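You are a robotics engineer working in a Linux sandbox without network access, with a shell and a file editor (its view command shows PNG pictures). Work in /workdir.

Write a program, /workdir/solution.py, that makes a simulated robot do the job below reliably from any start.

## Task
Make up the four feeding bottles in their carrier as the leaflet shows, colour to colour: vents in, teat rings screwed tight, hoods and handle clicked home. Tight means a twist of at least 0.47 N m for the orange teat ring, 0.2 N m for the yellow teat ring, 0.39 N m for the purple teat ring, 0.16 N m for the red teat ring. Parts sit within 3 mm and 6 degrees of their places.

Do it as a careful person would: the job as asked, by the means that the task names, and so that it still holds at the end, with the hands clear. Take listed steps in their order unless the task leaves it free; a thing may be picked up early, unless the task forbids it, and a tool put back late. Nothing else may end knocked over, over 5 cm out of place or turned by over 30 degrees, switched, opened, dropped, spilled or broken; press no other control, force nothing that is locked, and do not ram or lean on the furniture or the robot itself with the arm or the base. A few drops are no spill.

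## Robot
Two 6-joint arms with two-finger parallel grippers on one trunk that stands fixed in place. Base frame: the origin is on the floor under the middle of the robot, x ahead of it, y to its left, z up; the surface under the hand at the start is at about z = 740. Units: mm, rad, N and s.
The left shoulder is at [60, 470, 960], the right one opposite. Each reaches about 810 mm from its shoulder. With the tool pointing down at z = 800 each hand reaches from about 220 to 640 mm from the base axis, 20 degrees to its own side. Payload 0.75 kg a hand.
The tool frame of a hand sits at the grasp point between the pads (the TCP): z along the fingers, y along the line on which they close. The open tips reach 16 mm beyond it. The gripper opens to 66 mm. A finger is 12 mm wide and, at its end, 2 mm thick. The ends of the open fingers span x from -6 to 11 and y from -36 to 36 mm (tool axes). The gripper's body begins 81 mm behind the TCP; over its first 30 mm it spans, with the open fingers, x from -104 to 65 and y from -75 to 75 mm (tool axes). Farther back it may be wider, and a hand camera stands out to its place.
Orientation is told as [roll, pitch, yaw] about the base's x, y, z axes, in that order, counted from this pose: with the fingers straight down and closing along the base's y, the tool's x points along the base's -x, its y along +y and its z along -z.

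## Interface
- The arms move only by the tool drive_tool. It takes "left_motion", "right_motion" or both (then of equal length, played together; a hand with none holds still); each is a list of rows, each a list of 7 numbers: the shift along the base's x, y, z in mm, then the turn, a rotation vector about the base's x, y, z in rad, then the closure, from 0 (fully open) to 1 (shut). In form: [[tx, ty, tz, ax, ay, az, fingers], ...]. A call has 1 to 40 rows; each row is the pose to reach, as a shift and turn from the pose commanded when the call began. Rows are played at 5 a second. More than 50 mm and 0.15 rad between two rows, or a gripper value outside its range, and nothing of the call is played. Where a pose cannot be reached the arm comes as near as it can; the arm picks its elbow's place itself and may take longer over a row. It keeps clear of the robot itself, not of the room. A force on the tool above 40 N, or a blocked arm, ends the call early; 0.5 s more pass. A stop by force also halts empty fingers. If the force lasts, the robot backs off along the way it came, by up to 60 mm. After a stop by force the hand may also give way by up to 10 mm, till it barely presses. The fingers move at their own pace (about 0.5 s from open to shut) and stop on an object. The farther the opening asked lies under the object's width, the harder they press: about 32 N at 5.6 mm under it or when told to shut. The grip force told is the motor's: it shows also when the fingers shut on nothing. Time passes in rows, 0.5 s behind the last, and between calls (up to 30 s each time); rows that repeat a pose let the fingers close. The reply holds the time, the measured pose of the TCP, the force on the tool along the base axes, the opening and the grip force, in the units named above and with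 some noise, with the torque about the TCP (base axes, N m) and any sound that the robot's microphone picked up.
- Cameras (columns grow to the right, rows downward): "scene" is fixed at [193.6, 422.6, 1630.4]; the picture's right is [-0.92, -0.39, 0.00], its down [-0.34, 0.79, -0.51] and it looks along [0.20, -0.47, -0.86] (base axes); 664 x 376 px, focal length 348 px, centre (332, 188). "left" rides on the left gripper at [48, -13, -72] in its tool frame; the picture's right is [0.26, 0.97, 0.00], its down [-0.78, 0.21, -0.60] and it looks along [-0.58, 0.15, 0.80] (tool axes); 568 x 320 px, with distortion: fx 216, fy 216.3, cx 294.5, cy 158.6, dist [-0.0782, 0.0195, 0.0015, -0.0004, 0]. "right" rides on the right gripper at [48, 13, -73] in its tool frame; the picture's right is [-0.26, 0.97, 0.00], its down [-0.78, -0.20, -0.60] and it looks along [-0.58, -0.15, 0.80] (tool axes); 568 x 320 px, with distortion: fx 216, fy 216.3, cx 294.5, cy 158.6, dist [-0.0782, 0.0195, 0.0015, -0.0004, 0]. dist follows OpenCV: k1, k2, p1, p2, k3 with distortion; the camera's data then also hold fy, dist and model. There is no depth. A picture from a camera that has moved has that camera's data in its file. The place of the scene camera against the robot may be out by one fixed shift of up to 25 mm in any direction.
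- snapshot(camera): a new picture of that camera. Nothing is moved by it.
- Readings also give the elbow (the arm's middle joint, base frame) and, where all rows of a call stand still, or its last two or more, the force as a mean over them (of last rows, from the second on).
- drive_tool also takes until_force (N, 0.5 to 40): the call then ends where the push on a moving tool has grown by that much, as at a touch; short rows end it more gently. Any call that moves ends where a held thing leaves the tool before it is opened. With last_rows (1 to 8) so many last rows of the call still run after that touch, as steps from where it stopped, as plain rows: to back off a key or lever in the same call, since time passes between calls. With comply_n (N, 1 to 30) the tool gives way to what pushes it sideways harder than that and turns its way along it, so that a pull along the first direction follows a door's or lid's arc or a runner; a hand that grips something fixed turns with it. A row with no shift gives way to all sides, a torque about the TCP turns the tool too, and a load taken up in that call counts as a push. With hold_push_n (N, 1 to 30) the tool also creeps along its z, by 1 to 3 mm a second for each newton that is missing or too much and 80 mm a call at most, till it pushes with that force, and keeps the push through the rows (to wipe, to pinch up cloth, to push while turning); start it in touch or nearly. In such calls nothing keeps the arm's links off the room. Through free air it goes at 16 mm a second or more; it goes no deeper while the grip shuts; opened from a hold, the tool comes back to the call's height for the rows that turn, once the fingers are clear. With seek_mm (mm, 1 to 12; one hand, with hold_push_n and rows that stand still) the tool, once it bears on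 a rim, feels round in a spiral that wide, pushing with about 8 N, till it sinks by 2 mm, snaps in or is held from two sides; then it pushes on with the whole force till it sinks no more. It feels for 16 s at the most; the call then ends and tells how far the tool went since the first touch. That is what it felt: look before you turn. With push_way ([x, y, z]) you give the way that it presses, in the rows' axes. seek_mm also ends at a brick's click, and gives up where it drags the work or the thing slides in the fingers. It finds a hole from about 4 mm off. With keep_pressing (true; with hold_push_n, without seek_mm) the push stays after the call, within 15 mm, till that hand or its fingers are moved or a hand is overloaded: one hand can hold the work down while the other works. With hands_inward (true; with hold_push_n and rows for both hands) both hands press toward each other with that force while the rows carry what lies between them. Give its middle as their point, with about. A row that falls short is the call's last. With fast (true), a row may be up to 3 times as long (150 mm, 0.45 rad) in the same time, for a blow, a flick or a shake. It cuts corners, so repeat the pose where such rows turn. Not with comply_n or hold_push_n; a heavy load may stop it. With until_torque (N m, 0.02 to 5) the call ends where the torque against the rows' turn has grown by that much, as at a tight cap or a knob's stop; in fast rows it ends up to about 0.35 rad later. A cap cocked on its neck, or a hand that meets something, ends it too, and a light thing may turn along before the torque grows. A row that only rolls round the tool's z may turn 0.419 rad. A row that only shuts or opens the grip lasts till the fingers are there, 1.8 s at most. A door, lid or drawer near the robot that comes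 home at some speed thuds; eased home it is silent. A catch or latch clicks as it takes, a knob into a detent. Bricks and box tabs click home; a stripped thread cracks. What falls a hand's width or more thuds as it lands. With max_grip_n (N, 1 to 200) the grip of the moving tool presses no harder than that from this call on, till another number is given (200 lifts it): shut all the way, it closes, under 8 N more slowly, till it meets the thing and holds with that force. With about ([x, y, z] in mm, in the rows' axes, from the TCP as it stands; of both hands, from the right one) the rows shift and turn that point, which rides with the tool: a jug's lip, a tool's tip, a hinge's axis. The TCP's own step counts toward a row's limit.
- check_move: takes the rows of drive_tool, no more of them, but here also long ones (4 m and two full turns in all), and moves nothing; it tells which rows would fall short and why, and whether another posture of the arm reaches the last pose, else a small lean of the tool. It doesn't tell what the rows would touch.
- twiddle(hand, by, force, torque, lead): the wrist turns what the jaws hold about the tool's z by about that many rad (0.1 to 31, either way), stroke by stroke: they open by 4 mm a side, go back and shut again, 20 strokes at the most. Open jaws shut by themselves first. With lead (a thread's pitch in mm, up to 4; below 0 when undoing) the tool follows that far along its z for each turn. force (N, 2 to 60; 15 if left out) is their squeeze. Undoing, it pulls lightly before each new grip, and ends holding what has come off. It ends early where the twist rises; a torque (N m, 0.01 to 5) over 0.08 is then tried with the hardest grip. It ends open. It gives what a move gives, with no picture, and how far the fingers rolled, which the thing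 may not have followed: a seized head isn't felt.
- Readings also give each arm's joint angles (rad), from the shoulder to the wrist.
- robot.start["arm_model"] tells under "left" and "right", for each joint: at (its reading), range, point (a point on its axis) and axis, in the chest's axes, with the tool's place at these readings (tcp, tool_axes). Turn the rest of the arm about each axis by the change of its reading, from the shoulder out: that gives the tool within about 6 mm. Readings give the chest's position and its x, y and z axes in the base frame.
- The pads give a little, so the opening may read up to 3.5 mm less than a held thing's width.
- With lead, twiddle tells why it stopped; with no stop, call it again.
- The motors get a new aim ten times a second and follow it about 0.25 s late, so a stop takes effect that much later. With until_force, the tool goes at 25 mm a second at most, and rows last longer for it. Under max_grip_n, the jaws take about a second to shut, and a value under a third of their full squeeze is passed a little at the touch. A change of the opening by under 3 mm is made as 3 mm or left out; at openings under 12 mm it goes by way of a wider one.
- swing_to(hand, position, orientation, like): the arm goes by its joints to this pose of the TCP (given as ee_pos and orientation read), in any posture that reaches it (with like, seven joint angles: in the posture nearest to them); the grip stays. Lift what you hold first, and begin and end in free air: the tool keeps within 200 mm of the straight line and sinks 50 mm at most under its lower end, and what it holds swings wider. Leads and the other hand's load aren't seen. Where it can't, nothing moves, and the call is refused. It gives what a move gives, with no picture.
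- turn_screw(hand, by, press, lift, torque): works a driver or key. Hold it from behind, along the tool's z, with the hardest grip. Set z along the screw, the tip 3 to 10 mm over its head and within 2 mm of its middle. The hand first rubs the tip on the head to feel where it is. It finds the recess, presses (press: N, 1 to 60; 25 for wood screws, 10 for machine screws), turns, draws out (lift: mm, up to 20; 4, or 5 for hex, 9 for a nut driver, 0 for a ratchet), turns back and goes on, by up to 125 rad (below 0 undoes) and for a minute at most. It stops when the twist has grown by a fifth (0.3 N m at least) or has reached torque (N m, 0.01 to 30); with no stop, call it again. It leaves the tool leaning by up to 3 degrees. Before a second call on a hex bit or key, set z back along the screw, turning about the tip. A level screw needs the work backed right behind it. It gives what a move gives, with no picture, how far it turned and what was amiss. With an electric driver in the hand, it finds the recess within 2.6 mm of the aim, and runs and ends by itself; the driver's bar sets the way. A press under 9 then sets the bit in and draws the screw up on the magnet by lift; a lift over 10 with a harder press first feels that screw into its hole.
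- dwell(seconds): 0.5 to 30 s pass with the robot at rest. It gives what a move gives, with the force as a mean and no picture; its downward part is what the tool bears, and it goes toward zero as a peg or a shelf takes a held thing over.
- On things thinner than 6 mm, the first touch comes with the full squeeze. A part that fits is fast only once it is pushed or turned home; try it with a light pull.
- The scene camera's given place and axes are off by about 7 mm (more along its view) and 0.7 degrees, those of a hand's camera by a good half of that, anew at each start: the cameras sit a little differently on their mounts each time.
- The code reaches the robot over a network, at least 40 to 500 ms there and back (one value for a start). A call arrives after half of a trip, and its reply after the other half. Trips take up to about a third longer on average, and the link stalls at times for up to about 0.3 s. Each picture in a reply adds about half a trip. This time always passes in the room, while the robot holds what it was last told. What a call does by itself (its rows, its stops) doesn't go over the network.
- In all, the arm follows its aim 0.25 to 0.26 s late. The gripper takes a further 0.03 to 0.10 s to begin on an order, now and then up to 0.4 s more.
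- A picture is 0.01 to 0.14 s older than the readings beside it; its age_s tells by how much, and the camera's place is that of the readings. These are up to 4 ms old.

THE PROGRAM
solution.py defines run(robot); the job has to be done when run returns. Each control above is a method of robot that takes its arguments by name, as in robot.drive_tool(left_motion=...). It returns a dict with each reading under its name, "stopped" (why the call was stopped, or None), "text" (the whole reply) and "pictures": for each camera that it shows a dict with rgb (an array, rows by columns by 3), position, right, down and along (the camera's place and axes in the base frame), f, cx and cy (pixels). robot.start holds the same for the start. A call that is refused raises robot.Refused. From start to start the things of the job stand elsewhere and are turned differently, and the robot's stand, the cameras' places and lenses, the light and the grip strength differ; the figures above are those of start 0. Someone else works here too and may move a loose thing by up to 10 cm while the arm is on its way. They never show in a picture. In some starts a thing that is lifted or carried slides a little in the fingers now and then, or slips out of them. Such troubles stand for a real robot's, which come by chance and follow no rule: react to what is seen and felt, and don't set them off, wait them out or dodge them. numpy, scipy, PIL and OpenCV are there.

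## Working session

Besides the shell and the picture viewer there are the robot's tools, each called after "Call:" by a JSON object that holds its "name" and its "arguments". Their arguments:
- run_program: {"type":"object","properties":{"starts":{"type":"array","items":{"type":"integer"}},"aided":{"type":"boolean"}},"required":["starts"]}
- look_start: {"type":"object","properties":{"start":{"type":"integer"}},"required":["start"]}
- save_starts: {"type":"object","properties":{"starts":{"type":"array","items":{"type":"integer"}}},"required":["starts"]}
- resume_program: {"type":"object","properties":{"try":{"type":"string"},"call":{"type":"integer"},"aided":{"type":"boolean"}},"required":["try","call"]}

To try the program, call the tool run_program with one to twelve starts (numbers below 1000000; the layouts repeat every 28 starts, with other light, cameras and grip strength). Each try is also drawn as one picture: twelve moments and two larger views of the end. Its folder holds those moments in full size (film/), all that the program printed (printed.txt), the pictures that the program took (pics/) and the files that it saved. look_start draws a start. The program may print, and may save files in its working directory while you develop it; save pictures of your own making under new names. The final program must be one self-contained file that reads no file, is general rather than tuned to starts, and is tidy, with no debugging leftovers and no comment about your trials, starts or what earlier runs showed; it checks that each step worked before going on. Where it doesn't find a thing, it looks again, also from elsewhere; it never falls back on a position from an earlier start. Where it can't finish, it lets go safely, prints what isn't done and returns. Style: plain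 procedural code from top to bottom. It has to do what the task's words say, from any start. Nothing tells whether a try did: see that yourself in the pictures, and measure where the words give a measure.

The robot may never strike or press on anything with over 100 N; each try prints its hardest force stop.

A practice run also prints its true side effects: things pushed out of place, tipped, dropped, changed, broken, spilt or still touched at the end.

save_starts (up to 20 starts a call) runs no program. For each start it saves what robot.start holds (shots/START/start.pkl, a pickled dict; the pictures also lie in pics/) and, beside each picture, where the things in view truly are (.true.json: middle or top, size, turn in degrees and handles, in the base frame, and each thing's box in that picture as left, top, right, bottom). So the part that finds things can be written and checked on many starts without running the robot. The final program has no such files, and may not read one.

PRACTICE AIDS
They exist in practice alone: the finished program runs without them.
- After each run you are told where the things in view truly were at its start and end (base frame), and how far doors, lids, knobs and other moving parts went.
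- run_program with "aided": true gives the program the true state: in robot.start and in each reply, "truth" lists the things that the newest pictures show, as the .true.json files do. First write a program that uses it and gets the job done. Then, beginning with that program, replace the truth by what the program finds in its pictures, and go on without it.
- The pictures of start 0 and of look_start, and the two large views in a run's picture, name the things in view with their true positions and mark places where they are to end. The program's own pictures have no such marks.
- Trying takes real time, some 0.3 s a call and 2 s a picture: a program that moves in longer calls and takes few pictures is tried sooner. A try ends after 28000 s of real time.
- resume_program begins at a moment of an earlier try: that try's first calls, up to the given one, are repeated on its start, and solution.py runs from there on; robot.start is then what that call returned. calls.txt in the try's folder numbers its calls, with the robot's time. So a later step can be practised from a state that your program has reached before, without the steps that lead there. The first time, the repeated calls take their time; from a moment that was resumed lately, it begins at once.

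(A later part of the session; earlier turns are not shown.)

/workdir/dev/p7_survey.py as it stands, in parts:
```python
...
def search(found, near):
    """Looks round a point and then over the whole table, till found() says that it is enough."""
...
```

```bash
cd /workdir/dev; cat p7_survey.py p8_carry.py
```

```text
# ---------------------------------------------------------------- getting to know the table

def begin(robot):
    start = robot.start
    S.clear()
    S.update(robot=robot, things=[], snapped=False, frictions=[0.12], P=np.diag(np.tile(ARM_SIGMA, 2) ** 2))
    for hand in HANDS:
        S[hand] = make_arm(start, hand)
        S[hand]['mount'] = inverse(read_pose(start, hand)) @ picture_pose(start['pictures'][hand])
    take_readings(start)


def middle_of(kinds, otherwise):
    places = [where(t)[:3, 3] for kind in kinds for t in things(kind) if not t['lost']]
    return np.r_[np.mean(places, 0)[:2] if places else otherwise, TRAY + 30]


def missing(kinds):
    return [kind for colour in COLOURS + (None,) for kind in wanted_kinds(colour) if kind in kinds]


def add_tray(side, kinds):
    """Lays a tray under the rows of parts that stand on it."""
    rows = [np.array([where(t)[:3, 3] for t in things(kind)]) for kind in kinds]
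    along = np.linalg.svd(np.concatenate([row - row.mean(0) for row in rows]))[2][0]
    R = rot_z(np.arctan2(-along[0] * np.sign(along[1]), abs(along[1])))
    middle = np.mean([row.mean(0) - R[:, 0] * ROWS[kind] for row, kind in zip(rows, kinds)], 0)
    return add_thing('tray', side, frame((*middle[:2], TRAY), R), np.zeros(6))


def survey():
    """Finds the parts, and with them the errors of both arms."""
    groups = {'left': ('bottle', 'vent'), 'right': ('ring', 'hood', 'handle')}
    for sweep in range(4):
        for hand in HANDS[::-1]:
            side = S[hand]['shoulder'][1] / abs(S[hand]['shoulder'][1])
            if sweep and not missing(groups[hand] + ('socket',)):
                continue
            wander = np.random.default_rng(sweep).uniform(-1, 1, 3) * (sweep > 0)
            for kinds, y, turn, lean in ((groups[hand], 280, 0.0, 0.4), (groups[hand], 280, 0.8, 0.55), (groups[hand], 280, -0.8, 0.3),
                                         (('carrier',), 20, -0.4, 0.5), (('carrier',), 20, 0.5, 0.8), (groups[hand], 280, 0.2, 0.75)):
                target = middle_of(kinds, (450, side * y + 20)) + 60 * wander * (1, 1, 0)
                view_from(hand, target, 360, side * turn + wander[2], lean)
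        if not missing(set(RESTS) - {'vent'}):
            break
    else:
        return False
    trays = [where(add_tray('left', ('bottle',))), where(add_tray('right', ('ring', 'hood')))]
    across = trays[0][:3, 3] - trays[1][:3, 3]
    S['desk'] = frame((*where(the('carrier'))[:2, 3], TRAY), rot_z(np.arctan2(-across[0], across[1]) + 0.05))
    return True


def nearer_hand(point):
    return min(HANDS, key=lambda hand: norm(S[hand]['shoulder'] - point))


def rest(hand):
    """Takes a hand up and to its own side."""
    shoulder = S[hand]['shoulder']
    inward = -0.35 * np.sign(shoulder[1])
    return travel(hand, joints_for(hand, grasp_pose(shoulder + 290 * heading(inward) + UP * 110, inward, 0.25), 1))


def inspect(thing):
    """Looks at a loose thing from close by and from two sides; it counts as lost if it doesn't look as it should."""
    supports = []
    for turn in (0.8, -0.8, 0.0):
        point = apply(where(thing), UP * thing['bulk'][-1, 2] / 2)
        hand = nearer_hand(point)
        if held_by(hand):
            hand = OTHER[hand]
        loosen(thing, doubt(thing, 4))
        if view_from(hand, point, 240, turn, 0.4):
            supports.append(thing['support'])
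        if len(supports) > 1 and supports[-1] > 0.6:
            return
    thing['lost'] |= max(supports, default=1) < 0.55


def search(found, near):
    """Looks round a point and then over the whole table, till found() says that it is enough."""
    sweep = [apply(S['desk'], (x, y, 20)) for x in (-20, 130, -110) for y in (0, 220, -220, 440, -440)]
    stops = [(near, turn, lean) for turn, lean in ((0, 0.3), (1.0, 0.6), (-1.0, 0.6))]
    stops += [(point, turn, 0.35) for turn in (0, 1.2) for point in sorted(sweep, key=lambda p: norm(p - near))]
    for point, turn, lean in stops:
        if found():
            break
        hand = nearer_hand(point)
        if norm(tool(OTHER[hand])[:3, 3] - point) < 300:
            rest(OTHER[hand])
        view_from(hand, np.r_[point[:2], TRAY + 40], 320, turn, lean)
    return found()


# ---------------------------------------------------------------- taking and placing

# Grips: height on the thing's axis, depth beyond the TCP, width there, opening beforehand, tilts of the hand in degrees.
GRIPS = {'bottle': [(74, 3, 49.6, 66, [88]), (106, 10, 36, 58, range(0, 61, 10)), (70, 4, 49.6, 66, range(0, 61, 15))],
         'capped': [(74, 3, 49.6, 66, [88]), (106, 10, 47, 66, range(0, 61, 10)), (70, 4, 49.6, 66, range(30, 61, 15))],
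         'vent': [(73, 8, 35.8, 52, range(0, 101, 10)), (48, 11, 10, 23, [60, 80, 100]), (28, 12, 10, 23, [80, 100])],
         'ring': [(7, 12, 47, 64, range(0, 101, 10))],
         'hood': [(14, 8, 44.5, 60, range(0, 131, 10))],
         'handle': [(187, 8, 16, 40, range(0, 91, 10)), (158, 12, 14, 32, [45, 55, 65]), (146, 12, 14, 32, [35, 45]), (100, 12, 14, 32, [90])]}
LEEWAY = {'bottle': (3.5, 4, 0), 'vent': (3.5, 7, 0), 'ring': (3, 5, 0), 'hood': (3, 8, 6), 'handle': (5, 6, 6)}


def grips_of(thing):
    """Rows of: height, depth, width, opening, tilt, flip."""
    kind = 'capped' if thing['kind'] == 'bottle' and any(t['kind'] == 'ring' for t in riders(thing)) else thing['kind']
    return np.array([(*grip[:4], np.radians(tilt), flip) for grip in GRIPS[kind] for tilt in grip[4] for flip in (0, 1) if tilt or not flip])


def grip_poses(thing):
    """The tool's pose in the thing's axes, for each grip and azimuth."""
    height, depth, _, _, tilt, flip = grips_of(thing).T[..., None]
    R = tool_axes(AZIMUTHS, tilt, flip)
    pad = 0.0 if thing['kind'] == 'ring' else 3.0
    return frame(UP * height[..., None] - pad * R[..., 0] - depth[..., None] * R[..., 2], R)


def grip_costs(hand, thing, pose):
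    """The cost of taking or leaving the thing at a pose, for each grip and azimuth."""
    grips, tools = grips_of(thing), grip_poses(thing)
    if norm(pose[:3, 3] - S[hand]['shoulder']) > 900:
        return np.full(tools.shape[:2], np.inf)
    wide, width = (np.repeat(grips[:, k], len(AZIMUTHS)) for k in (3, 2))
    cost = rate(hand, thing, pose, tools.reshape(-1, 4, 4), wide, width)[0].reshape(tools.shape[:2])
    T = pose @ tools
    cost = cost + 0.8 * np.arccos(np.clip(-T[..., 2, 2], -1, 1)) + 12 * np.abs(T[..., 2, 1]) * (pose[2, 2] < 0.9)
    if thing['kind'] == 'handle':
        cost[(grips[:, :1] > 180) & (np.abs(np.cos(AZIMUTHS)) > 0.01)] = np.inf
    return cost


def leaving_costs(hand, thing, pose):
    """The same for a place where the thing may be turned as suits the arm."""
    cost = grip_costs(hand, thing, pose)
    if thing['kind'] == 'handle':
        return np.minimum(cost, np.roll(cost, len(AZIMUTHS) // 2, 1))
    return np.broadcast_to(cost.min(1, keepdims=True), cost.shape)


def spots_for(thing, lying):
    """Free places on and between the trays where a thing can stand, or lie, while it is gripped anew."""
    tilt, height = next(rest for rest in RESTS[thing['kind']] if (0 < rest[0] < 3) == lying)
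    if not lying and thing['kind'] in ('vent', 'handle'):
        return []
    left, right = where(the('tray', 'left')), where(the('tray', 'right'))
    points = [apply(left, (50, y, 0)) for y in (0, -70, 70)] + [apply(right, (-20, y, 0)) for y in (0, 70, -70)]
    if not lying:
        points += [apply(left, (x, y, 0)) for x in (0, 50) for y in (-105, 105)] + [apply(right, (x, y, 0)) for x in (-62, 20) for y in (99, 33, -33)]
        points += [share * apply(left, (x, -140, 0)) + (1 - share) * apply(right, (x, 140, 0)) for share in (0.15, 0.85, 0.3, 0.7, 0.5) for x in (-75, 0)]
    solids, spots = solids_but(thing), []
    for point, yaw in product(points, np.arange(0, 6.28, 0.785 if lying else 7)):
        R = rot_z(yaw) @ rot_y(tilt)
        spot = frame(np.r_[point[:2] - R[:2, 2] * thing['bulk'][-1, 2] / 2, floor_under(point) + height], R)
        if gaps(lining(thing, spot), solids).min() > 6 and norm(twist(where(thing), spot)[:3]) > 30:
            spots.append(spot)
    return spots


def holding(hand):
    """Whether the fingers still have the thing; if not, it counts as lost below the hand."""
    thing = held_by(hand)
    if thing is not None and S[hand]['opening'] < thing['width'] - 7:
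        pose = where(thing)
        put(thing, None, frame((*pose[:2, 3], TRAY)), standing(30))
        thing['lost'] = True
        if not any(t['kind'] == 'ring' and t['home'] for t in riders(thing)):
            for part in riders(thing):
                part['home'] = False
    return held_by(hand) is not None


def in_the_way(other, lines):
    return clearance(other, S[other]['q'][None], OPEN, arm_solids(OTHER[other], lines))[0] < 5


def approach(hand, goal, lines):
    """Takes an arm to a posture, the other one out of its way and clear of the postures that will follow."""
    if in_the_way(OTHER[hand], lines):
        rest(OTHER[hand])
    return travel(hand, goal) or (not S['reply']['stopped'] and rest(OTHER[hand]) and travel(hand, goal))


def watch(hand, point, lines, turn=None):
    """Takes an empty hand to where its camera sees a point, clear of the other arm's postures."""
    Y = apply(inverse(true_camera(hand, S[hand]['q'])), point)
    in_view = norm(Y) < 480 and abs(Y[0]) < 0.5 * Y[2] and -0.55 < Y[1] / Y[2] < -0.27
    if not (held_by(hand) or in_view and turn is None):
        travel(hand, viewpoint(hand, point, 370, heading(outward(hand, point) + (turn or 0)) * 0.81 - UP * 0.58, lines))


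def pick(hand, thing, grip, azimuth):
    """Takes a thing with one of its grips and lifts it free."""
    height, _, width, wide = grips_of(thing)[grip, :4]
    G = grip_poses(thing)[grip, azimuth]
    planned = where(thing)
    lines = rate(hand, thing, planned, G[None], wide, width)[1][0]
    set_opening(hand, wide)
    if not approach(hand, lines[3], lines[[0, 3, 6]]):
        return False
    for back in (BACK, 22):
        loosen(thing, doubt(thing, 3 if back == BACK else 1))
        look(hand)
        if thing['lost'] or norm(twist(planned @ G, where(thing) @ G)[:3]) > 12:
            move(hand, backed(tool(hand), BACK - back))
            return False
        T = backed(where(thing) @ G, 22 * (back == BACK))
        if not move(hand, T, step=20):
            return False
        settle(hand, T, 1.0, 2)
    lift, before = lift_for(thing, where(thing)), where(thing)
    set_grip(hand, 0, max_grip_n=12 if thing['kind'] == 'hood' else 200)
    if abs(S[hand]['opening'] - width + 1.5) > 5:
        set_grip(hand, wide)
        move(hand, backed(tool(hand), BACK))
        loosen(thing, doubt(thing, 10))
        look(hand)
        return False
    pose = inverse(tool(hand)) @ before
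    point, axis = apply(pose, UP * height), pose[:3, 2]
    R = swing(axis, axis * (1, 0, 1)) @ pose[:3, :3]
    if thing['on'] is not None:
        loosen(root_of(thing), doubt(root_of(thing), 1.5))
    put(thing, hand, tool(hand) @ frame(point * (1, 0, 1) - R[:, 2] * height, R), IN_HAND * 0.6)
    thing.update(grip=(grip, azimuth), width=width, wide=wide, home=False)
    move(hand, shifted(tool(hand), UP * lift), step=12)
    if holding(hand):
        look(hand)
    return holding(hand)


def root_of(thing):
    return root_of(thing['on']) if isinstance(thing['on'], dict) else thing


def let_go(hand, on, pose, sigma):
    thing = held_by(hand)
    set_grip(hand, thing['wide'])
    put(thing, on, pose, sigma)
    move(hand, backed(tool(hand), BACK), step=15)


def hover(hand, on, seat):
    """Brings the held thing over its seat. Gives the tool's pose as a function of the thing's height over the seat."""
    thing, goal = held_by(hand), base_pose(on) @ seat
    turns = frame(R=rot_z(np.array([0, np.pi]) if thing['kind'] == 'handle' else AZIMUTHS))
    cost, lines = rate(hand, thing, goal, turns @ inverse(thing['pose']), thing['wide'], thing['width'])
    k = (cost + 0.2 * np.abs(lines[:, 0] - S[hand]['q']).sum(1)).argmin()
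    if not (np.isfinite(cost[k]) and approach(hand, lines[k, 6], lines[k, [0, 3, 6]]) and holding(hand)):
        return None
    return lambda height: shifted(base_pose(on) @ seat @ turns[k], UP * height) @ inverse(thing['pose'])


def aim_at(hand, aim, height, on):
    """Looks with both hands and sets the held thing right at a height over its seat."""
    thing = held_by(hand)
    lines = joints_for(hand, np.array([aim(0), backed(aim(0), BACK), aim(height + 5)]), S[hand]['q'][4])
    point, turns = (aim(height + 13) @ thing['pose'])[:3, 3], [0.6, -0.6]
    watch(OTHER[hand], point, lines)
    loosen(thing, IN_HAND * 0.7)
    loosen(root_of(on), doubt(root_of(on), 1.5))
    for _ in range(3):
        look(hand)
        look(OTHER[hand])
        while thing['support'] < 0.4 and turns and holding(hand) and not held_by(OTHER[hand]):
            watch(OTHER[hand], point, lines, turns.pop())
            look(OTHER[hand])
        off = twist(tool(hand), aim(height))
        if root_of(on)['lost'] or not holding(hand) or norm(off[:3]) > 30:
            return False
        settle(hand, aim(height))
        if norm(off[:2]) < 3 and norm(off[3:5]) < 2:
            break
    return holding(hand)


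def lower(hand, aim, height, step=6, short=4.5):
    """Lowers the held thing; tells whether it got there."""
    moved = move(hand, aim(height), step=step, free=False)
    return moved and tool(hand)[2, 3] - aim(height)[2, 3] < short and holding(hand)


def place(hand, on, seat, click=False):
    """Puts the held thing on a seat, which is given in the axes of the thing that it goes on, or on a free spot."""
    thing = held_by(hand)
    entry = lift_for(thing, base_pose(on) @ seat) - 12
    last = {'vent': 9.0, 'hood': 4.0, 'handle': 3.0}.get(thing['kind'], -0.5) if on else -0.5
    aim = hover(hand, on, seat)
    if aim is None:
        return False
    S['snapped'] = False
    for _ in range(3):
        if on is None:
            look(hand)
            settle(hand, aim(entry + 6), 1.2, 2)
        elif not aim_at(hand, aim, entry + 7, on):
            return False
        if lower(hand, aim, max(entry - 9, last)) and lower(hand, aim, last, 10, 9 if on and thing['kind'] in ('vent', 'hood') else 4.5):
            settle(hand, aim(last), 1.5, 1)
            if click:
                set_grip(hand, 0, max_grip_n=200)
                thing['home'] = push_home(hand, aim(1), (10, 18, 24, 28))
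            pose = aim(0) @ thing['pose']
            if on is None:
                let_go(hand, None, shifted(pose, (where(thing) - pose)[:3, 3] * (1, 1, 0)), np.zeros(6))
            else:
                let_go(hand, on, pose, np.array([1.0, 1.0, 2.0, 2.0, 2.0, 0]))
            loosen(root_of(thing), doubt(root_of(thing), 2))
            return True
        move(hand, aim(entry + 10), step=12)
        if not holding(hand):
            return False
    return False


def best_grip(costs):
    """The cost, hand, grip and azimuth of the cheapest entry."""
    return min(((cost.min(), hand, *np.unravel_index(cost.argmin(), cost.shape)) for hand, cost in costs.items()), key=lambda o: o[0])


def best_detour(thing, first, wanted):
    """The cheapest way by a spot: its cost, the first hand, grip and azimuth, and the spot."""
    best = (np.inf,)
    for lying in (False, True):
        for spot in spots_for(thing, lying):
            if best[0] < (12 if lying else 6):
                break
            there = {hand: leaving_costs(hand, thing, spot) for hand in HANDS}
            onward = best_grip({hand: there[hand] + wanted[hand] for hand in HANDS})[0]
            cost, *how = best_grip({hand: there[hand] + first[hand] for hand in HANDS})
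            best = min(best, (cost + min(onward, 40 + 20 * lying) + 3 + 3 * lying, *how, spot), key=lambda o: o[0])
    return best


def take(thing, wanted):
    """Gets a thing into a hand with a grip for which wanted(hand) tells a finite cost; gives that hand."""
    refused = {hand: np.zeros(grip_poses(thing).shape[:2]) for hand in HANDS}
    unsure = False
    for _ in range(8):
        if thing['on'] in HANDS:
            holding(thing['on'])
        if thing['lost'] and not search(lambda: not thing['lost'], where(thing)[:3, 3]):
            return None
        if thing['on'] is None and (unsure or lies(thing)):
            inspect(thing)
            if thing['lost']:
                continue
        onward = {hand: wanted(hand) for hand in HANDS}
        if thing['on'] in HANDS:
            first = {hand: refused[hand] + np.inf for hand in HANDS}
            first[thing['on']][thing['grip']] = 0
        else:
            first = {hand: grip_costs(hand, thing, where(thing)) + refused[hand] + (np.inf if held_by(hand) else 0) for hand in HANDS}
        plan = (*best_grip({hand: first[hand] + onward[hand] for hand in HANDS}), None)
        if plan[0] > 9 and not (thing['on'] in HANDS and np.isfinite(plan[0])):
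            plan = min(plan, best_detour(thing, first, onward), key=lambda o: o[0])
        if not np.isfinite(plan[0]):
            if unsure or thing['on'] is not None:
                return None
            unsure = True
            continue
        _, hand, grip, azimuth, spot = plan
        if thing['on'] != hand and not pick(hand, thing, grip, azimuth):
            refused[hand][grip, np.arange(azimuth - 2, azimuth + 3) % len(AZIMUTHS)] += 1
        elif spot is None:
            return hand
        elif place(hand, None, spot):
            look(hand)
    return None


def confirm(thing, seat, hand):
    """Looks whether a thing sits on its seat; if not, it counts as loose."""
    seen = 0
    for k, (viewer, turn) in enumerate(((hand, None), (OTHER[hand], None), (hand, 0.0), (hand, 1.0), (hand, -1.0))):
        if turn is None:
            look(viewer)
        elif not view_from(viewer, apply(where(thing), UP * thing['bulk'][-1, 2]), 220, turn, 0.7):
            continue
        seen += thing['support'] > 0.5
        if seen and k > 0:
            break
    shift, tilt, proud = LEEWAY[thing['kind']]
    top = UP * thing['bulk'][-1, 2]
    if seen and norm((apply(thing['pose'], top) - apply(seat, top))[:2]) < shift + 1.5 and -shift < thing['pose'][2, 3] - seat[2, 3] < shift + proud \
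            and np.degrees(angle(thing['pose'][:3, 2], seat[:3, 2])) < tilt:
        pose = frame(seat[:3, 3] + UP * np.clip(thing['pose'][2, 3] - seat[2, 3], 0, proud), swing(thing['pose'][:3, 2], seat[:3, 2]) @ thing['pose'][:3, :3])
        put(thing, thing['on'], base_pose(thing['on']) @ pose, standing(0.7))
        thing['home'] |= thing['kind'] in ('bottle', 'vent')
        return True
    put(thing, None, where(thing), np.array([4, 4, 3, 5, 5, 0]))
    thing.update(lost=not seen, home=False)
    return False


def put_down(hand):
    """Stands or lays what a hand holds on a free spot."""
    thing = held_by(hand)
    for lying in (False, True):
        for spot in spots_for(thing, lying) if holding(hand) else []:
            if holding(hand) and leaving_costs(hand, thing, spot)[thing['grip']] < 8 and place(hand, None, spot):
                look(hand)
    return held_by(hand) is None


def bring(thing, on, seat, click=False):
    """Takes a thing from wherever it is and seats it; where that fails twice, it is gripped anew."""
    for attempt in range(5):
        if root_of(on)['lost'] and not search(lambda: not root_of(on)['lost'], where(on)[:3, 3]):
            return False
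        hand = take(thing, lambda hand: leaving_costs(hand, thing, where(on) @ seat))
        if hand is None:
            return False
        if place(hand, on, seat, click) and confirm(thing, seat, hand):
            return True
        if attempt % 2 and holding(hand):
            put_down(hand)
    return False
```

```bash
cd /workdir/dev; cat p9_ring.py p9_z.py; cat ed.py
```

```text
# ---------------------------------------------------------------- screwing a ring on

RING_SEAT = frame((0, 0, 99))
TWISTS = {'orange': 0.47, 'yellow': 0.2, 'purple': 0.39, 'red': 0.16}
ROLL = 2.8
THREAD = 9.5


def first_grip(thing, only):
    """Costs that allow nothing but the first of a thing's grips, and that with one hand."""
    shape = grip_poses(thing).shape[:2]
    return lambda hand: np.where((np.arange(shape[0])[:, None] == 0) & (hand == only), np.zeros(shape), np.inf)


def ring_posture(bottle_pose, hold, height, roll):
    """The right arm's posture that has the ring in line with the bottle at a height over its foot; hold is the ring's pose in the hand."""
    T = bottle_pose @ frame(UP * height) @ inverse(hold)
    for _ in range(2):
        q = joints_for('right', T, 1)
        T = bottle_pose @ frame(R=rot_z(-S['right']['sign'] * (roll - q[..., 5]))) @ np.linalg.inv(bottle_pose) @ T
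    return joints_for('right', T, 1)


def station(bottle, hold):
    """The left arm's posture that holds the bottle low and where the right hand can turn the ring on it."""
    x, y, z, turn = (a.ravel() for a in np.meshgrid(np.arange(260, 500, 20), np.arange(-240, 121, 30), TRAY + np.array([25, 55, 100, 150, 190]), np.arange(-0.9, 0.91, 0.3)))
    here = where(bottle)
    azimuth = np.arctan2(y - S['left']['shoulder'][1], x - S['left']['shoulder'][0]) + turn
    along = tool('left')[:3, 2]
    poses = frame(np.c_[x, y, z], rot_z(azimuth - np.arctan2(along[1], along[0])) @ swing(here[:3, 2], UP) @ here[:3, :3])
    left, cost = postures('left', (poses @ inverse(bottle['pose']))[:, None])
    right = [ring_posture(poses, hold, height, 0.0) for height in (95, 150)]
    front = apply(inverse(S['desk']), poses[:, :3, 3])[:, 0]
    cost = cost + 0.5 * (strain(right[0]) + strain(right[1])) + (z - TRAY) / 60 + 3 * ramp(front, -70, -150)
    solids = solids_of([t for t in S['things'] if root_of(t)['on'] is None])
    order = np.argsort(cost)[:np.isfinite(cost).sum()]
    for some in np.array_split(order, len(order) // 40 + 1):
        gap = clearance('left', left[some, 0], S['left']['opening'], solids, load_balls('left'))
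        for roll in np.arange(-2.8, 2.9, 0.7):
            gap = np.minimum(gap, clearance('right', right[0][some] + (0, 0, 0, 0, 0, roll), OPEN, solids))
        if (gap > 15).any():
            return left[some[gap > 15][0], 0]
    return None


def leans(bottle):
    """Whether the bottle has tipped toward the left hand so far that the right one would graze it."""
    return bottle['on'] == 'left' and bottle['pose'][2, 2] < -0.11


def ring_height(bottle, hold):
    return (inverse(where(bottle)) @ tool('right') @ hold)[2, 3]


def felt_twist():
    """The torque against tightening, the wrist's own friction included."""
    return -float(read_pose(S['reply'], 'right')[:3, 2] @ S['reply']['right_torque'])


def turn_ring(axis, hold, heights, roll, **options):
    """Rolls the right wrist to an angle, round a fixed axis and from one height on it to another."""
    start = S['right']['q'][5]
    shares = np.linspace(0, 1, 2 + int(abs(roll - start) / 0.14))[1:]
    path = [ring_posture(axis, hold, np.interp(s, (0, 1), heights), start + s * (roll - start)) for s in shares]
    return follow('right', path, free=False, **options)


def land_ring(bottle, ring):
    """Brings the ring down over the bottle's neck. Gives the bottle's pose before they touched."""
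    def over(pose, height):
        return true_tool('right', ring_posture(pose, ring['pose'], height, -ROLL))

    above = over(where(bottle), 150)
    if not travel('right', joints_for('right', shifted(above, -30 * above[:3, 0]), 1)):
        return None
    loosen(bottle, IN_HAND * 0.7)
    loosen(ring, IN_HAND * 0.3)
    look('right')
    look('left')
    move('right', over(where(bottle), 150), over(where(bottle), 126), step=15)
    for aside, direction in ((0, 0), (0, 0), (1.8, 0), (1.8, 2.1), (1.8, 4.2)):
        look('left')
        look('right')
        if not (holding('left') and holding('right')) or leans(bottle):
            break
        axis = shifted(where(bottle), aside * heading(direction))
        for _ in range(5):
            if norm(twist(tool('right'), over(axis, 124))[:2]) < 1.1:
                break
            move('right', over(axis, 124))
        move('right', over(axis, 109), step=4, free=False)
        if ring_height(bottle, ring['pose']) < 114:
            move('right', over(axis, 101), step=4, free=False)
            if ring_height(bottle, ring['pose']) < 110:
                return axis
        move('right', over(axis, 128), step=8)
        loosen(bottle, IN_HAND * 0.7)
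    move('right', shifted(tool('right'), 20 * UP))
    return None


def release_ring(bottle, ring, axis, hold):
    """Lets go of the ring on the bottle and finds both anew."""
    height = ring_height(bottle, hold)
    moved = (tool('right') @ hold)[:3, 3] - apply(where(bottle), UP * height)
    put(bottle, 'left', shifted(where(bottle), moved * ramp(norm(moved), 2, 5)), IN_HAND * (1 + norm(moved) / 8))
    lean_on('right', ring_posture(axis, hold, height, S['right']['q'][5]), np.zeros(3), 1)
    set_grip('right', OPEN, max_grip_n=200)
    put(ring, bottle, where(bottle) @ (RING_SEAT if ring['home'] else frame(UP * height)), np.array([0.3, 0.3, 1.5, 1.0, 1.0, 0]))
    look('right')
    look('left')


def start_thread(bottle, ring):
    """Sets the ring on and gives it its first turn; takes it off again if it binds."""
    axis, hold = land_ring(bottle, ring), ring['pose']
    if axis is None:
        return False
    for roll in np.linspace(-ROLL, ROLL, 4)[1:]:
        if not turn_ring(axis, hold, (96, 96), roll, until_torque=0.25):
            turn_ring(axis, hold, (104, 112), -ROLL, until_torque=0.5)
            move('right', shifted(tool('right'), 35 * UP), step=5, until_force=12)
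            if ring_height(bottle, hold) > 120 or not holding('right'):
                return False
            break
        S['frictions'].append(felt_twist())
    ring['turned'] = S['right']['q'][5] + ROLL
    release_ring(bottle, ring, axis, hold)
    return holding('left')


def tighten(needed):
    """Twists the ring on in ever smaller steps, till it takes the needed torque with some to spare, slips, or runs free."""
    friction = np.median(S['frictions'])
    goal, felt = 1.15 * needed + 0.06, [0.0]
    drive('right', [command('right')] * 3, max_grip_n=200)
    while min(felt[-2:]) < goal:
        step = np.clip((goal - felt[-1]) / (5 * needed), 0.025, 0.15)
        if S['right']['q'][5] > ROLL + 0.15 or not drive('right', [command('right') + (0, 0, 0, 0, 0, step)] * 3):
            return False
        felt.append(felt_twist() - friction)
        if len(felt) > 3 and max(felt[-3:]) < 0.07:
            return False
        if len(felt) > 6 and 0.25 < max(felt[:-5]) > max(felt[-5:]) - 0.02:
            return sorted(felt[-5:])[-2] > needed + 0.03
    return True


def run_down(bottle, ring):
    """One more stroke: runs the ring down in a light grip and, once it sits, tightens it in a hard one.

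    A ring that resists elsewhere than at the end of its thread has to do so again in another grip."""
    hold, height = inverse(grip_poses(ring)[0, 0]), ring['pose'][2, 3] - 3
    start, end = -1.2 if ring['resisted'] else -ROLL, ROLL - 0.6
    drive('right', [np.r_[command('right')[:5], start]])
    look('right')
    axis = where(bottle)
    settle('right', true_tool('right', ring_posture(axis, hold, height, start)), 1.5)
    hold, resists = hold @ frame(UP * 3), False
    for _ in range(4):
        set_grip('right', 0, max_grip_n=8)
        heights = height - 0.6 * (np.array([S['right']['q'][5], end]) - start)
        if S['right']['opening'] < 42 or turn_ring(axis, hold, heights, end, until_torque=0.07) or not holding('left'):
            break
        resists = tighten(TWISTS[ring['colour']])
        if resists or S['right']['q'][5] > end - 0.2:
            break
    ring['turned'] += S['right']['q'][5] - start
    ring['home'] = resists and (ring['resisted'] or abs(ring['turned'] - THREAD) < 0.9)
    ring['resisted'] = resists
    if ring['home'] and suits_right_hand(bottle):
        hand_over(bottle, ring, hold)
    else:
        release_ring(bottle, ring, axis, hold)


def suits_right_hand(bottle):
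    seat = where(the('carrier')) @ socket_seat(bottle['colour'])
    return leaving_costs('right', bottle, seat)[1, 0] + 1 < leaving_costs('left', bottle, seat)[0, 0]


def hand_over(bottle, ring, hold):
    """The left hand lets go and leaves the bottle to the right one, which has it by the ring."""
    drive('right', [S['right']['q'] - sag('right', S['right']['q'])] * 2)
    set_grip('left', OPEN)
    put(bottle, 'right', tool('right') @ hold @ inverse(RING_SEAT), IN_HAND * 1.5)
    put(ring, bottle, where(bottle) @ RING_SEAT, standing(0.5))
    bottle.update(grip=(1, 0), width=47, wide=OPEN)
    look('left')
    move('left', backed(tool('left'), BACK + 20))
    look('left')


def hold_out(bottle, ring):
    """Takes the bottle with the left hand and the ring with the right one, and holds the bottle ready."""
    if leans(bottle):
        put_down('left')
    parts = [(bottle, 'left')] + [(ring, 'right')] * (ring['on'] is not bottle)
    if not all(take(part, first_grip(part, hand)) for part, hand in parts):
        return False
    left = station(bottle, ring['pose'] if ring['on'] == 'right' else inverse(grip_poses(ring)[0, 0]))
    return left is not None and approach('left', left, left[None]) and holding('left')


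def screw_ring(ring):
    bottle = the('bottle', ring['colour'])
    for _ in range(4):
        if not (part_on(bottle, 'vent')['home'] and hold_out(bottle, ring)):
            return False
        if ring['on'] is bottle:
            if not travel('right', ring_posture(where(bottle), inverse(grip_poses(ring)[0, 0]), 150, -ROLL)):
                continue
        elif not start_thread(bottle, ring):
            continue
        for _ in range(4):
            if holding('left') and not ring['home'] and not leans(bottle):
                run_down(bottle, ring)
        if held_by('right') is None:
            move('right', backed(tool('right'), 75))
            rest('right')
        if ring['home']:
            return True
    return False


# ---------------------------------------------------------------- the job

VENT_SEAT = frame((0, 0, 41.5))
HOOD_SEAT = frame((0, 0, 14))
HANDLE_SEAT = frame((0, 0, 8), rot_z(np.pi / 2))


def socket_seat(colour):
    return frame((*SOCKETS[colour], 6))


def part_on(thing, kind):
    return next((t for t in riders(thing) if t['kind'] == kind), None)


def seat_bottle(bottle):
    return bring(bottle, the('carrier'), socket_seat(bottle['colour']))


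def loose_vents():
    return [t for t in things('vent') if not isinstance(t['on'], dict) and not t['lost']]


def fit_vent(bottle):
    if part_on(bottle, 'vent') and confirm(part_on(bottle, 'vent'), VENT_SEAT, 'left'):
        return True
    if not search(loose_vents, where(the('tray', 'left'))[:3, 3]):
        return False
    onward = np.minimum(leaving_costs('left', loose_vents()[0], where(bottle) @ VENT_SEAT), 50)
    vent = min(loose_vents(), key=lambda t: np.minimum(grip_costs('left', t, where(t)) + onward, 100).min() + t['misses'])
    vent['misses'] += 3
    return bring(vent, bottle, VENT_SEAT)


def press(thing, height):
    """Presses on a thing's top with the shut fingertips until it snaps in."""
    azimuth, tilt, flip = (a.ravel() for a in np.meshgrid(AZIMUTHS[::2], np.radians(np.arange(0, 61, 10)), (0, 1)))
    R = tool_axes(azimuth, tilt, flip)
    corner = np.where(tilt == 0, 3.4, np.where(flip, -1.6, 8.4))
    tools = frame(UP * height - corner[:, None] * R[..., 0] - 16.3 * R[..., 2], R)
    options = {hand: rate(hand, thing, where(thing), shifted(tools, 4 * UP), 0, 0) for hand in HANDS}
    cost, hand, k = best_grip({hand: cost + 2 * tilt + 0.2 * np.abs(q[:, 0] - S[hand]['q']).sum(1) for hand, (cost, q) in options.items()})
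    lines = options[hand][1][k]
    if not (np.isfinite(cost) and approach(hand, lines[2], lines[[0, 3]])):
        return False
    look(hand)
    set_opening(hand, 0)
    settle(hand, shifted(where(thing) @ tools[k], 8 * UP), 1.0)
    S['snapped'] = False
    thing['home'] = push_home(hand, where(thing) @ tools[k], (10, 18, 24, 29, 33, 36))
    move(hand, shifted(tool(hand), 15 * UP), backed(shifted(tool(hand), 15 * UP), 45))
    set_grip(hand, OPEN)
    loosen(thing, np.array([0.5, 0.5, 2.0, 1.0, 1.0, 0]))
    return hand


def click_on(thing, on, seat, height):
    """Seats a thing that snaps in, and presses on it if it has not done so in the grip."""
    if thing['on'] is not on and not bring(thing, on, seat, True):
        return False
    hand = not thing['home'] and press(thing, height)
    return (not hand or confirm(thing, seat, hand)) and thing['home']


def click_hood(hood):
    return click_on(hood, the('ring', hood['colour']), HOOD_SEAT, 48)


def click_handle(handle):
    """Where no hand can both take the handle and set it in the right way round, it first stands it in turned."""
    def cost(seat):
        return best_grip({hand: taking[hand] + leaving_costs(hand, handle, where(carrier) @ seat) for hand in HANDS})[0]

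    carrier = the('carrier')
    if handle['on'] is None and upright(handle):
        taking = {hand: grip_costs(hand, handle, where(handle)) for hand in HANDS}
        if cost(HANDLE_SEAT) > 8:
            turned = min((HANDLE_SEAT @ frame(3 * UP, rot_z(a)) for a in AZIMUTHS[3:36:3]), key=cost)
            if cost(turned) < 8 and bring(handle, carrier, turned):
                put(handle, None, where(handle), doubt(handle, 2))
    return click_on(handle, carrier, HANDLE_SEAT, 194)


def far_first(kind, hand):
    carrier = where(the('carrier'))
    return sorted(things(kind), key=lambda t: -norm((carrier @ socket_seat(t['colour']))[:3, 3] - S[hand]['shoulder']))


def open_steps():
    """What is still to do, in the leaflet's order: a description, the step and the thing that it is about."""
    bottles = far_first('bottle', 'left')
    steps = [('%s is not in its socket', seat_bottle, t) for t in bottles if not t['home']]
    steps += [('%s has no vent', fit_vent, t) for t in bottles if not (part_on(t, 'vent') and part_on(t, 'vent')['home'])]
    steps += [('%s is not screwed tight', screw_ring, t) for t in far_first('ring', 'left') if not t['home']]
    steps += [('%s is not clicked home', click_hood, t) for t in far_first('hood', 'right') if not t['home']]
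    return steps + [('%s is not clicked home', click_handle, t) for t in things('handle') if not t['home']]


def work():
    failures = []
    for _ in range(60):
        if not open_steps():
            break
        words, step, thing = open_steps()[0]
        if not (all(put_down(hand) for hand in HANDS if held_by(hand) is not thing) and step(thing)):
            failures.append(words % thing['name'])
            if failures.count(failures[-1]) > 3:
                break


def run(robot):
    begin(robot)
    if not survey():
        print('Nothing is done. Not found:', ', '.join(missing(set(RESTS))))
        return
    work()
    for hand in HANDS:
        put_down(hand)
        rest(hand)
    for words, _, thing in open_steps():
        print('Not done: the', words % thing['name'])
def sub(f,a,b,n=1):
    f='/workdir/dev/'+[x for x in __import__('os').listdir('/workdir/dev') if x.startswith(f)and x.endswith('.py')][0]
    s=open(f).read(); assert s.count(a)>=1,(f,a); assert n==0 or s.count(a)==1,('many',f,a); open(f,'w').write(s.replace(a,b))
def fn(f,name,new):
    import re
    f='/workdir/dev/'+[x for x in __import__('os').listdir('/workdir/dev') if x.startswith(f)and x.endswith('.py')][0]
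    s=open(f).read(); m=re.search(r'^def %s\(.*?(?=^\S|\Z)'%name,s,re.S|re.M); a=m.start(); m2=re.compile(r'\n\n\n(?=\S)|\n*\Z').search(s,a)
    open(f,'w').write(s[:a]+new.strip('\n')+s[m2.start():] if new else s[:a]+s[m2.end():])
```

```bash
cd /workdir/dev; cat dbg.py x20.py tail.py lg.sh; cat x21.py; ls /workdir/runs | tail -20
```

```text
# ---- dev only
import pickle, time, os, sys, functools
np.set_printoptions(precision=1,suppress=True,linewidth=220)
cv2.setNumThreads(1)
class Abort(Exception): pass
class Spy:
    def __init__(s,r): s.r=r; s.start=r.start; s.Refused=r.Refused; s.n=0; s.truth=r.start.get('truth'); s.t=0
    def __getattr__(s,name):
        def f(**k):
            if s.t>LIMIT[0] or LIMIT[1]<0: checkpoint('abort'); raise Abort()
            try: r=getattr(s.r,name)(**k); s.n+=1
            except s.Refused as e: s.n+=1; say('!! REFUSED',name,str(e)[:300]); raise
            if 'time_s' in r: s.t=r['time_s']
            if name=='snapshot': s.truth=r.get('truth'); s.pic=r['pictures']
            else:
                extra=[l for l in r['text'].split('\n') if l and not l.startswith(('left_','right_','chest','time_s','left joints','right joints',' stops so','stops so'))]
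                if extra or name!='drive_tool': say('!!',name[:5],*[e[:330] for e in extra])
            return r
        return f
DEPTH=[0]; LIMIT=[3000,12]
def say(*a): print(f"[{S['robot'].n} {S['robot'].t:.0f}]"+' '*DEPTH[0],*a,file=open('log.txt','a'))
def brief(h,tag=''):
    r=S['reply']; T=tool(h)
    say(f"{tag} p={T[:3,3]} F={np.array(r.get(h+'_mean force',r[h+'_ft_force']))} T={r[h+'_torque']} op={r[h+'_opening']} gf={r[h+'_grip_force']}")
def state(): return {k:v for k,v in S.items() if k not in('robot',)}
def checkpoint(name):
    d=state(); d={**d,**{h:{k:v for k,v in S[h].items() if k!='rays'} for h in HANDS}}
    pickle.dump((d,S['robot'].n),open(f"ck_{S['robot'].n}_{name}.pkl",'wb'))
def restore(robot,path):
    if not path.endswith('pkl'): import glob; path=glob.glob('/workdir/runs/%s/ck_%s_*.pkl'%tuple(path.split(':')))[0]
    d,n=pickle.load(open(path,'rb')); S.clear(); S.update(d); S['robot']=robot; robot.n=n
    if 'left_ee_pos' in robot.start: take_readings(robot.start)
TRUE={'carrier':('bottle carrier',18),'bottle':('banded',56),'ring':('teat ring',28.5),'hood':('hood',24),'vent':('vent',37.2),'handle':('handle',97)}
FIT=[np.zeros(3)]
def matches():
    for t in S['things']:
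        if t['kind'] not in TRUE: continue
        key,h=TRUE[t['kind']]; T=where(t); c=apply(T,(0,0,h))
        cand=[u for u in S['robot'].truth or [] if key in u['name'] and (t['colour'] is None or t['colour'] in u['name'])]
        u=min(cand,key=lambda u:norm(c-u['centre'])) if cand else None
        if u and t['kind']=='vent' and norm(c-u['centre'])>30 and not t['shown']: u=None
        yield t,T,c,u
def errors():
    out=[]; M=list(matches()); A=lambda c:np.array([[1,0,-c[1]/300],[0,1,(c[0]-450)/300]])
    good=[(A(c),(c-u['centre'])[:2]) for t,T,c,u in M if u and t['on'] is None and t['support']>.5 and t['kind']!='vent' and norm(c-u['centre'])<20]
    if good:
        J=np.concatenate([g[0] for g in good]+[np.eye(3)*.7]); r=np.concatenate([g[1] for g in good]+[FIT[0]*.7]); FIT[0]=np.linalg.lstsq(J,r,rcond=None)[0]
    for t,T,c,u in M:
        e=''
        if u:
            d=c-u['centre']-np.r_[A(c)@FIT[0],0]; dt=np.degrees(angle(T[:3,2],UP))-u['tilt']
            if norm(d)>2.2 or abs(dt)>3 or t['on'] in HANDS: e='(%d,%d,%d|%d)'%(*np.round(d),round(dt))
        if (t['shown'] and t['support']<.5) or t['lost'] or (e and (t['on'] in HANDS or t['support']>0 or norm(d)>6)):
            out.append((t['colour'] or '')[:1]+t['kind'][0].upper()+('a' if t['kind']=='handle' else '')+('*' if t['on'] in HANDS else '')+('!' if t['lost'] else '')+'%d'%min(9,t['support']*10)+e)
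    return 'ok%d '%sum(t['support']>=.5 for t in S['things'])+' '.join(out)
def short(a):
    if isinstance(a,dict): return a.get('name','{}')
    if isinstance(a,np.ndarray): return str(a[:3,3]) if a.shape==(4,4) else str(a) if a.size<7 else 'arr'
    if isinstance(a,(tuple,list)): return '('+','.join(short(x) for x in a[:4])+')'
    if callable(a): return 'fn'
    return '%.2f'%a if isinstance(a,float) else str(a)
def trace(name,before=True,ck=False):
    f=globals()[name]
    def g(*a,**k):
        if ck and DEPTH[0]<=ck-1: checkpoint(name)
        if before: say(name,*[short(x) for x in a])
        DEPTH[0]+=1; t=time.process_time()
        try: r=f(*a,**k)
        finally: DEPTH[0]-=1
        if r is False or r is None and name in('route','viewpoint'): LIMIT[1]-=name!='viewpoint'; say(name,'FAILED',*([] if before else [short(x) for x in a]))
        return r
    globals()[name]=g
_look=look
def look(hand):
    t=time.process_time(); before=pickle.dumps({**state(),**{h:{k:v for k,v in S[h].items() if k!='rays'} for h in HANDS}}); v=_look(hand)
    p=dict(S['robot'].pic[hand]); p['rgb']=cv2.imencode('.png',p['rgb'])[1]
    os.makedirs('looks',exist_ok=True); pickle.dump((hand,p,before,S['robot'].truth),open(f"looks/{S['robot'].n}.pkl",'wb'))
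    say('look',hand[0],'%.1fs'%(time.process_time()-t),errors()); return v
_settle=settle
def settle(hand,T,*a,**k):
    d0=twist(tool(hand),T); n=S['robot'].n; _settle(hand,T,*a,**k); d=twist(tool(hand),T)
    if norm(d[:3])>1.3: say('settle',d0[:3],'->',d,S['robot'].n-n)
for _n in('route','viewpoint'): trace(_n,False)
for _n in('seat_bottle','fit_vent','screw_ring','click_hood','click_handle'):
    if _n in globals(): trace(_n,True,1)
for _n in('pick','place','rest','confirm','press'): trace(_n)
for _n in('hover','aim_at','travel','take','approach'): trace(_n,False)
_lower=lower
def lower(hand,aim,height,*a):
    r=_lower(hand,aim,height,*a); say('lower %.0f'%height,twist(aim(height),tool(hand))[:3],np.array(S['reply'][hand+'_ft_force']),r); return r
_set_grip=set_grip
def set_grip(hand,o,**k):
    r=_set_grip(hand,o,**k)
    if o==0: say('shut',hand[0],S['reply'][hand+'_opening'],S['reply'][hand+'_grip_force'])
    return r
_pick=pick
def pick(hand,thing,grip,az):
    g=grips_of(thing)[grip]; say('grip h%.0f tilt %.0f flip %d'%(g[0],np.degrees(g[4]),g[5])); return _pick(hand,thing,grip,az)
_confirm=confirm
def confirm(thing,seat,hand):
    global put
    p=put
    def q(t,*a): say('seen at',t['pose'][:3,3]-seat[:3,3],t['pose'][:2,2]*57); return p(t,*a)
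    put=lambda t,*a:(q if t is thing and sys._getframe(1).f_code.co_name=='confirm' else p)(t,*a)
    try: return _confirm(thing,seat,hand)
    finally: put=p
for _n in('land_ring','start_thread','tighten','run_down','hand_over','release_ring','hold_out','put_down','search'): trace(_n)
_felt=felt_twist
def felt_twist():
    v=_felt(); b=held_by('left'); say('twist %.2f q5 %.2f left %.2f'%(v,S['right']['q'][5],S['reply']['left_torque'][2]),apply(inverse(where(b)),tool('right')[:3,3]) if b else '',S['right']['opening']); return v
_lean=lean_on
def lean_on(hand,q,force,*a):
    r=_lean(hand,q,force,*a)
    if force[2]: say('lean %.0f'%force[2],twist(true_tool(hand,q),tool(hand))[:3],np.array(S['reply'][hand+'_ft_force']),r)
    return r
_turn=turn_ring
def turn_ring(axis,hold,heights,roll,**k):
    b=held_by('left'); rel=lambda:(inverse(where(b))@tool('right')@hold)[:3,3] if b else ''; a=rel(); r=_turn(axis,hold,heights,roll,**k); say('turn',a,'->',rel(),'q5 %.2f'%S['right']['q'][5],r); return r
_whole=run
def run(robot):
    robot=Spy(robot); LIMIT[:]=[2600,30]; _whole(robot); checkpoint('end'); print('t %.0f calls %d cpu %.0f'%(robot.t,robot.n,time.process_time()))

_run=run
def run(robot):
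    try: _run(robot)
    except Abort: print('ABORT')
    except Exception:
        import traceback; open('trace.txt','w').write(traceback.format_exc()); print(traceback.format_exc()[-500:]); checkpoint('crash')
#!/bin/bash
# lg.sh run from to [exclude regex]
d=/workdir/runs/${1/_/_start}
awk -v a=$2 -v b=$3 '{n=substr($1,2)+0} n>=a&&n<=b' $d/log.txt | grep -Ev "${4:-^\$}" | sed -E 's/ +/ /g; s/\[ /[/g; s/ \]/]/g' | cut -c1-${W:-260}
def yaws():
    r=S['robot'].r.snapshot(camera='scene'); t={u['name']:u for u in r['truth']}
    b,g=t.get('orange banded bottle'),t.get('orange teat ring')
    return (b['yaw'],g['yaw'],(b['yaw']-g['yaw'])%360,b['centre'],b['tilt']) if b and g else list(t)
def tighten(needed):
    print('before',yaws(),S['reply']['right_grip_force'])
    drive('right', [command('right')] * 3, max_grip_n=200)
    for k in range(22):
        drive('right', [command('right') + (0, 0, 0, 0, 0, 0.1 if k<2 else 0.04)] * 3)
        r=S['reply']; print('%.2f %.2f q5 %.3f gf %.0f %.0f op %.1f %.1f'%(_felt(),r['left_torque'][2],S['right']['q'][5],r['right_grip_force'],r['left_grip_force'],r['right_opening'],r['left_opening']),*yaws())
    raise Abort()
def run(robot):
    robot=Spy(robot); restore(robot,'027_start25:567'); LIMIT[:]=[2600,5]
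    screw_ring(the('ring','orange'))
025_start25
026_start0
026_start16
026_start22
026_start25
026_start3
026_start5
027_start10
027_start12
027_start14
027_start16
027_start17
027_start2
027_start22
027_start25
027_start27
027_start3
027_start4
027_start9
028_start25
```

```bash
cd /workdir/runs; python3 - <<'E'
import re,glob
for d in sorted(glob.glob('027_*')):
    L=open(d+'/log.txt').read().split('\n')
    cur=None
    for l in L:
        m=re.search(r'\] +tighten (0\.\d+)',l)
        if m:
            if cur and cur[0]>0.3: print(d[4:],cur[0],' '.join(cur[1]))
            cur=[float(m.group(1)),[]]; continue
        m=re.search(r'twist (-?\d\.\d+) q5 (-?\d\.\d+) left (-?\d\.\d+)',l)
        if m and cur is not None: cur[1].append('%d/%d@%s'%(round(float(m.group(1))*100),round(-float(m.group(3))*100),m.group(2)))
        elif cur is not None and '!!' not in l:
            if cur[0]>0.3: print(d[4:],cur[0],' '.join(cur[1]), 'FAILED' if 'tighten FAILED' in l else '')
            cur=None
E
cat 028_start25/printed.txt | head -30 | cut -c1-170
```

```text
start10 0.47 51/39@0.67 62/56@0.75 77/65@0.79 79/67@0.81 
start10 0.39 49/38@0.75 57/49@0.82 63/45@0.85 63/54@0.87 
start12 0.39 16/1@-2.01 12/5@-1.86 14/1@-1.71 FAILED
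start12 0.39 66/51@0.89 58/53@0.92 4/5@0.96 50/40@1.10 62/58@1.15 74/63@1.17 
start12 0.47 63/52@0.75 55/50@0.79 13/9@0.88 46/42@1.02 41/40@1.12 50/41@1.24 
start12 0.47 48/31@-2.67 41/28@-2.57 73/61@-2.45 79/72@-2.43 
start12 0.47 65/46@-1.07 54/46@-1.05 32/32@-0.97 47/31@-0.82 63/49@-0.73 64/54@-0.69 
start14 0.47 51/41@0.74 65/48@0.81 62/59@0.84 65/51@0.87 66/54@0.89 53/41@0.92 24/25@1.00 
start14 0.39 60/52@0.76 63/54@0.78 52/44@0.81 62/54@0.85 57/46@0.88 27/23@0.92 47/43@1.06 
start16 0.39 35/28@0.77 44/47@0.90 63/57@0.98 72/61@1.00 
start16 0.47 46/31@0.78 51/46@0.87 59/46@0.95 60/50@0.99 36/32@1.04 51/41@1.16 75/68@1.23 67/59@1.26 74/64@1.29 83/72@1.31 
start17 0.39 45/32@0.71 50/41@0.80 54/48@0.86 58/54@0.90 13/12@0.94 43/35@1.08 45/37@1.18 39/34@1.27 31/24@1.39 
start17 0.39 38/32@1.55 49/39@1.67 35/30@1.74 53/49@1.88 77/69@1.92 80/76@1.94 
start17 0.47 51/43@0.77 65/61@0.85 73/63@0.88 53/46@0.91 41/22@0.99 45/36@1.12 53/50@1.23 53/46@1.31 
start17 0.47 10/-2@2.32 6/2@2.47 5/-2@2.63 FAILED
start22 0.47 58/58@0.78 63/53@0.84 63/56@0.88 32/20@0.93 45/36@1.07 86/81@1.17 86/76@1.20 
start22 0.39 43/36@0.72 62/47@0.82 66/50@0.84 73/55@0.86 
start25 0.47 41/36@0.73 54/47@0.85 61/53@0.92 68/58@0.97 18/21@1.01 50/42@1.15 77/64@1.23 85/73@1.25 
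start25 0.39 43/29@0.76 59/46@0.85 60/52@0.87 61/53@0.90 67/51@0.93 72/55@0.94 
start27 0.47 55/44@0.77 63/47@0.82 68/65@0.85 69/64@0.88 72/62@0.89 72/64@0.93 
start27 0.39 44/38@0.76 55/44@0.85 60/48@0.87 63/47@0.90 
start3 0.47 54/49@0.76 63/53@0.82 62/59@0.85 72/63@0.88 81/69@0.91 
start3 0.39 49/38@0.76 51/48@0.82 65/57@0.87 69/59@0.89 
start4 0.39 42/32@0.73 63/47@0.84 60/51@0.86 70/53@0.88 71/55@0.91 
start4 0.47 50/42@0.75 67/51@0.84 65/55@0.87 67/54@0.89 64/55@0.91 66/54@0.94 11/7@0.99 
start9 0.39 35/27@0.76 46/42@0.89 60/48@0.95 66/56@0.98 68/60@1.00 
start9 0.47 34/21@0.78 51/40@0.93 68/56@1.00 68/57@1.02 72/61@1.05 79/60@1.07 
before (-43.0, 90.0, 227.0, [350.0, -150.0, 847.0], 0) 6.2
0.41 -0.29 q5 0.677 gf 32 30 op 46.6 48.3 -45.0 86.0 229.0 [349.0, -150.0, 847.0] 0
0.59 -0.49 q5 0.766 gf 32 30 op 46.6 48.1 -47.0 81.0 232.0 [349.0, -150.0, 848.0] 0
0.67 -0.59 q5 0.812 gf 32 31 op 46.6 48.1 -47.0 79.0 234.0 [349.0, -150.0, 847.0] 0
0.77 -0.60 q5 0.853 gf 32 30 op 46.6 48.1 -47.0 77.0 236.0 [348.0, -150.0, 847.0] 0
0.81 -0.66 q5 0.882 gf 32 30 op 46.6 48.1 -48.0 75.0 237.0 [348.0, -150.0, 847.0] 0
0.60 -0.53 q5 0.924 gf 32 30 op 46.6 48.1 -49.0 72.0 239.0 [348.0, -150.0, 847.0] 0
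0.16 -0.19 q5 0.989 gf 32 28 op 46.6 47.5 -52.0 69.0 239.0 [347.0, -149.0, 847.0] 0
0.66 -0.58 q5 1.014 gf 32 28 op 46.6 47.2 -53.0 68.0 239.0 [346.0, -148.0, 847.0] 0
0.49 -0.43 q5 1.060 gf 32 27 op 46.6 47.0 -56.0 65.0 239.0 [346.0, -148.0, 847.0] 0
0.44 -0.33 q5 1.100 gf 32 32 op 46.6 46.6 -58.0 63.0 239.0 [345.0, -147.0, 847.0] 0
0.57 -0.43 q5 1.135 gf 33 31 op 46.6 46.4 -60.0 61.0 239.0 [344.0, -147.0, 847.0] 0
0.74 -0.64 q5 1.169 gf 32 32 op 46.6 46.4 -62.0 59.0 239.0 [344.0, -146.0, 847.0] 0
0.77 -0.64 q5 1.208 gf 32 31 op 46.6 46.2 -63.0 57.0 240.0 [343.0, -146.0, 847.0] 0
0.98 -0.78 q5 1.239 gf 32 31 op 46.6 46.2 -64.0 55.0 241.0 [343.0, -146.0, 847.0] 0
0.88 -0.74 q5 1.279 gf 32 31 op 46.6 46.2 -64.0 53.0 243.0 [343.0, -146.0, 847.0] 0
0.74 -0.58 q5 1.328 gf 32 31 op 46.6 46.2 -66.0 50.0 244.0 [343.0, -145.0, 846.0] 1
0.57 -0.42 q5 1.377 gf 32 31 op 46.6 46.2 -68.0 47.0 245.0 [342.0, -145.0, 847.0] 1
0.40 -0.39 q5 1.415 gf 33 30 op 46.6 45.8 -70.0 45.0 245.0 [341.0, -145.0, 847.0] 1
0.53 -0.48 q5 1.455 gf 32 28 op 46.6 45.4 -73.0 43.0 244.0 [340.0, -144.0, 847.0] 1
0.58 -0.54 q5 1.490 gf 32 27 op 46.6 45.4 -75.0 41.0 244.0 [340.0, -144.0, 847.0] 1
0.58 -0.52 q5 1.528 gf 32 27 op 46.6 45.1 -77.0 39.0 244.0 [340.0, -143.0, 847.0] 2
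0.74 -0.59 q5 1.561 gf 32 28 op 46.6 45.4 -79.0 37.0 244.0 [340.0, -143.0, 847.0] 2
ABORT
```

```bash
cd /workdir/runs; grep -h '!!' 027_*/log.txt | grep -v 'swing$' | sed -E 's/^\[[0-9]+ [0-9]+\] *//; s/-?[0-9]+(\.[0-9]+)?/N/g' | cut -c1-260 | sort | uniq -c | sort -rn | head -30; grep -n 'leant' 027_*/log.txt | cut -c1-60
```

```text
    189 !! drive hardest press of base, trunk or arm so far: N N
     48 !! drive stopped in row N (right hand): the torque grew by the amount asked; the commanded pose is now the measured one
     40 !! drive heard: snap
      4 !! drive heard: snap hardest press of base, trunk or arm so far: N N
      3 !! swing hardest press of base, trunk or arm so far: N N
      3 !! drive the right wrist leant on something, up to N N
      3 !! drive hardest press of base, trunk or arm so far: N N stopped in row N (right hand): the force on the tool passed its limit at N N (the readings are from after the stop); the commanded pose is now the measured one
      2 !! drive stopped in row N (right hand): the held thing left the tool; the commanded pose is now the measured one
      1 !! drive the right wrist leant on something, up to N N hardest press of base, trunk or arm so far: N N stopped in row N (right hand): the arm was blocked (hand on something outside); the commanded pose is now the measured one
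      1 !! drive stopped in row N (left hand): the held thing left the tool; the commanded pose is now the measured one
      1 !! drive stopped in row N (left hand): the force on the tool passed its limit at N N (the readings are from after the stop); the commanded pose is now the measured one
      1 !! drive heard: thud, thud
      1 !! drive heard: thud
027_start27/log.txt:503:[633 1005]    !! drive the right wri
027_start27/log.txt:504:[634 1006]    !! drive the right wri
027_start27/log.txt:505:[635 1008]    !! drive the right wri
027_start27/log.txt:508:[637 1010]    !! drive the right wri
```

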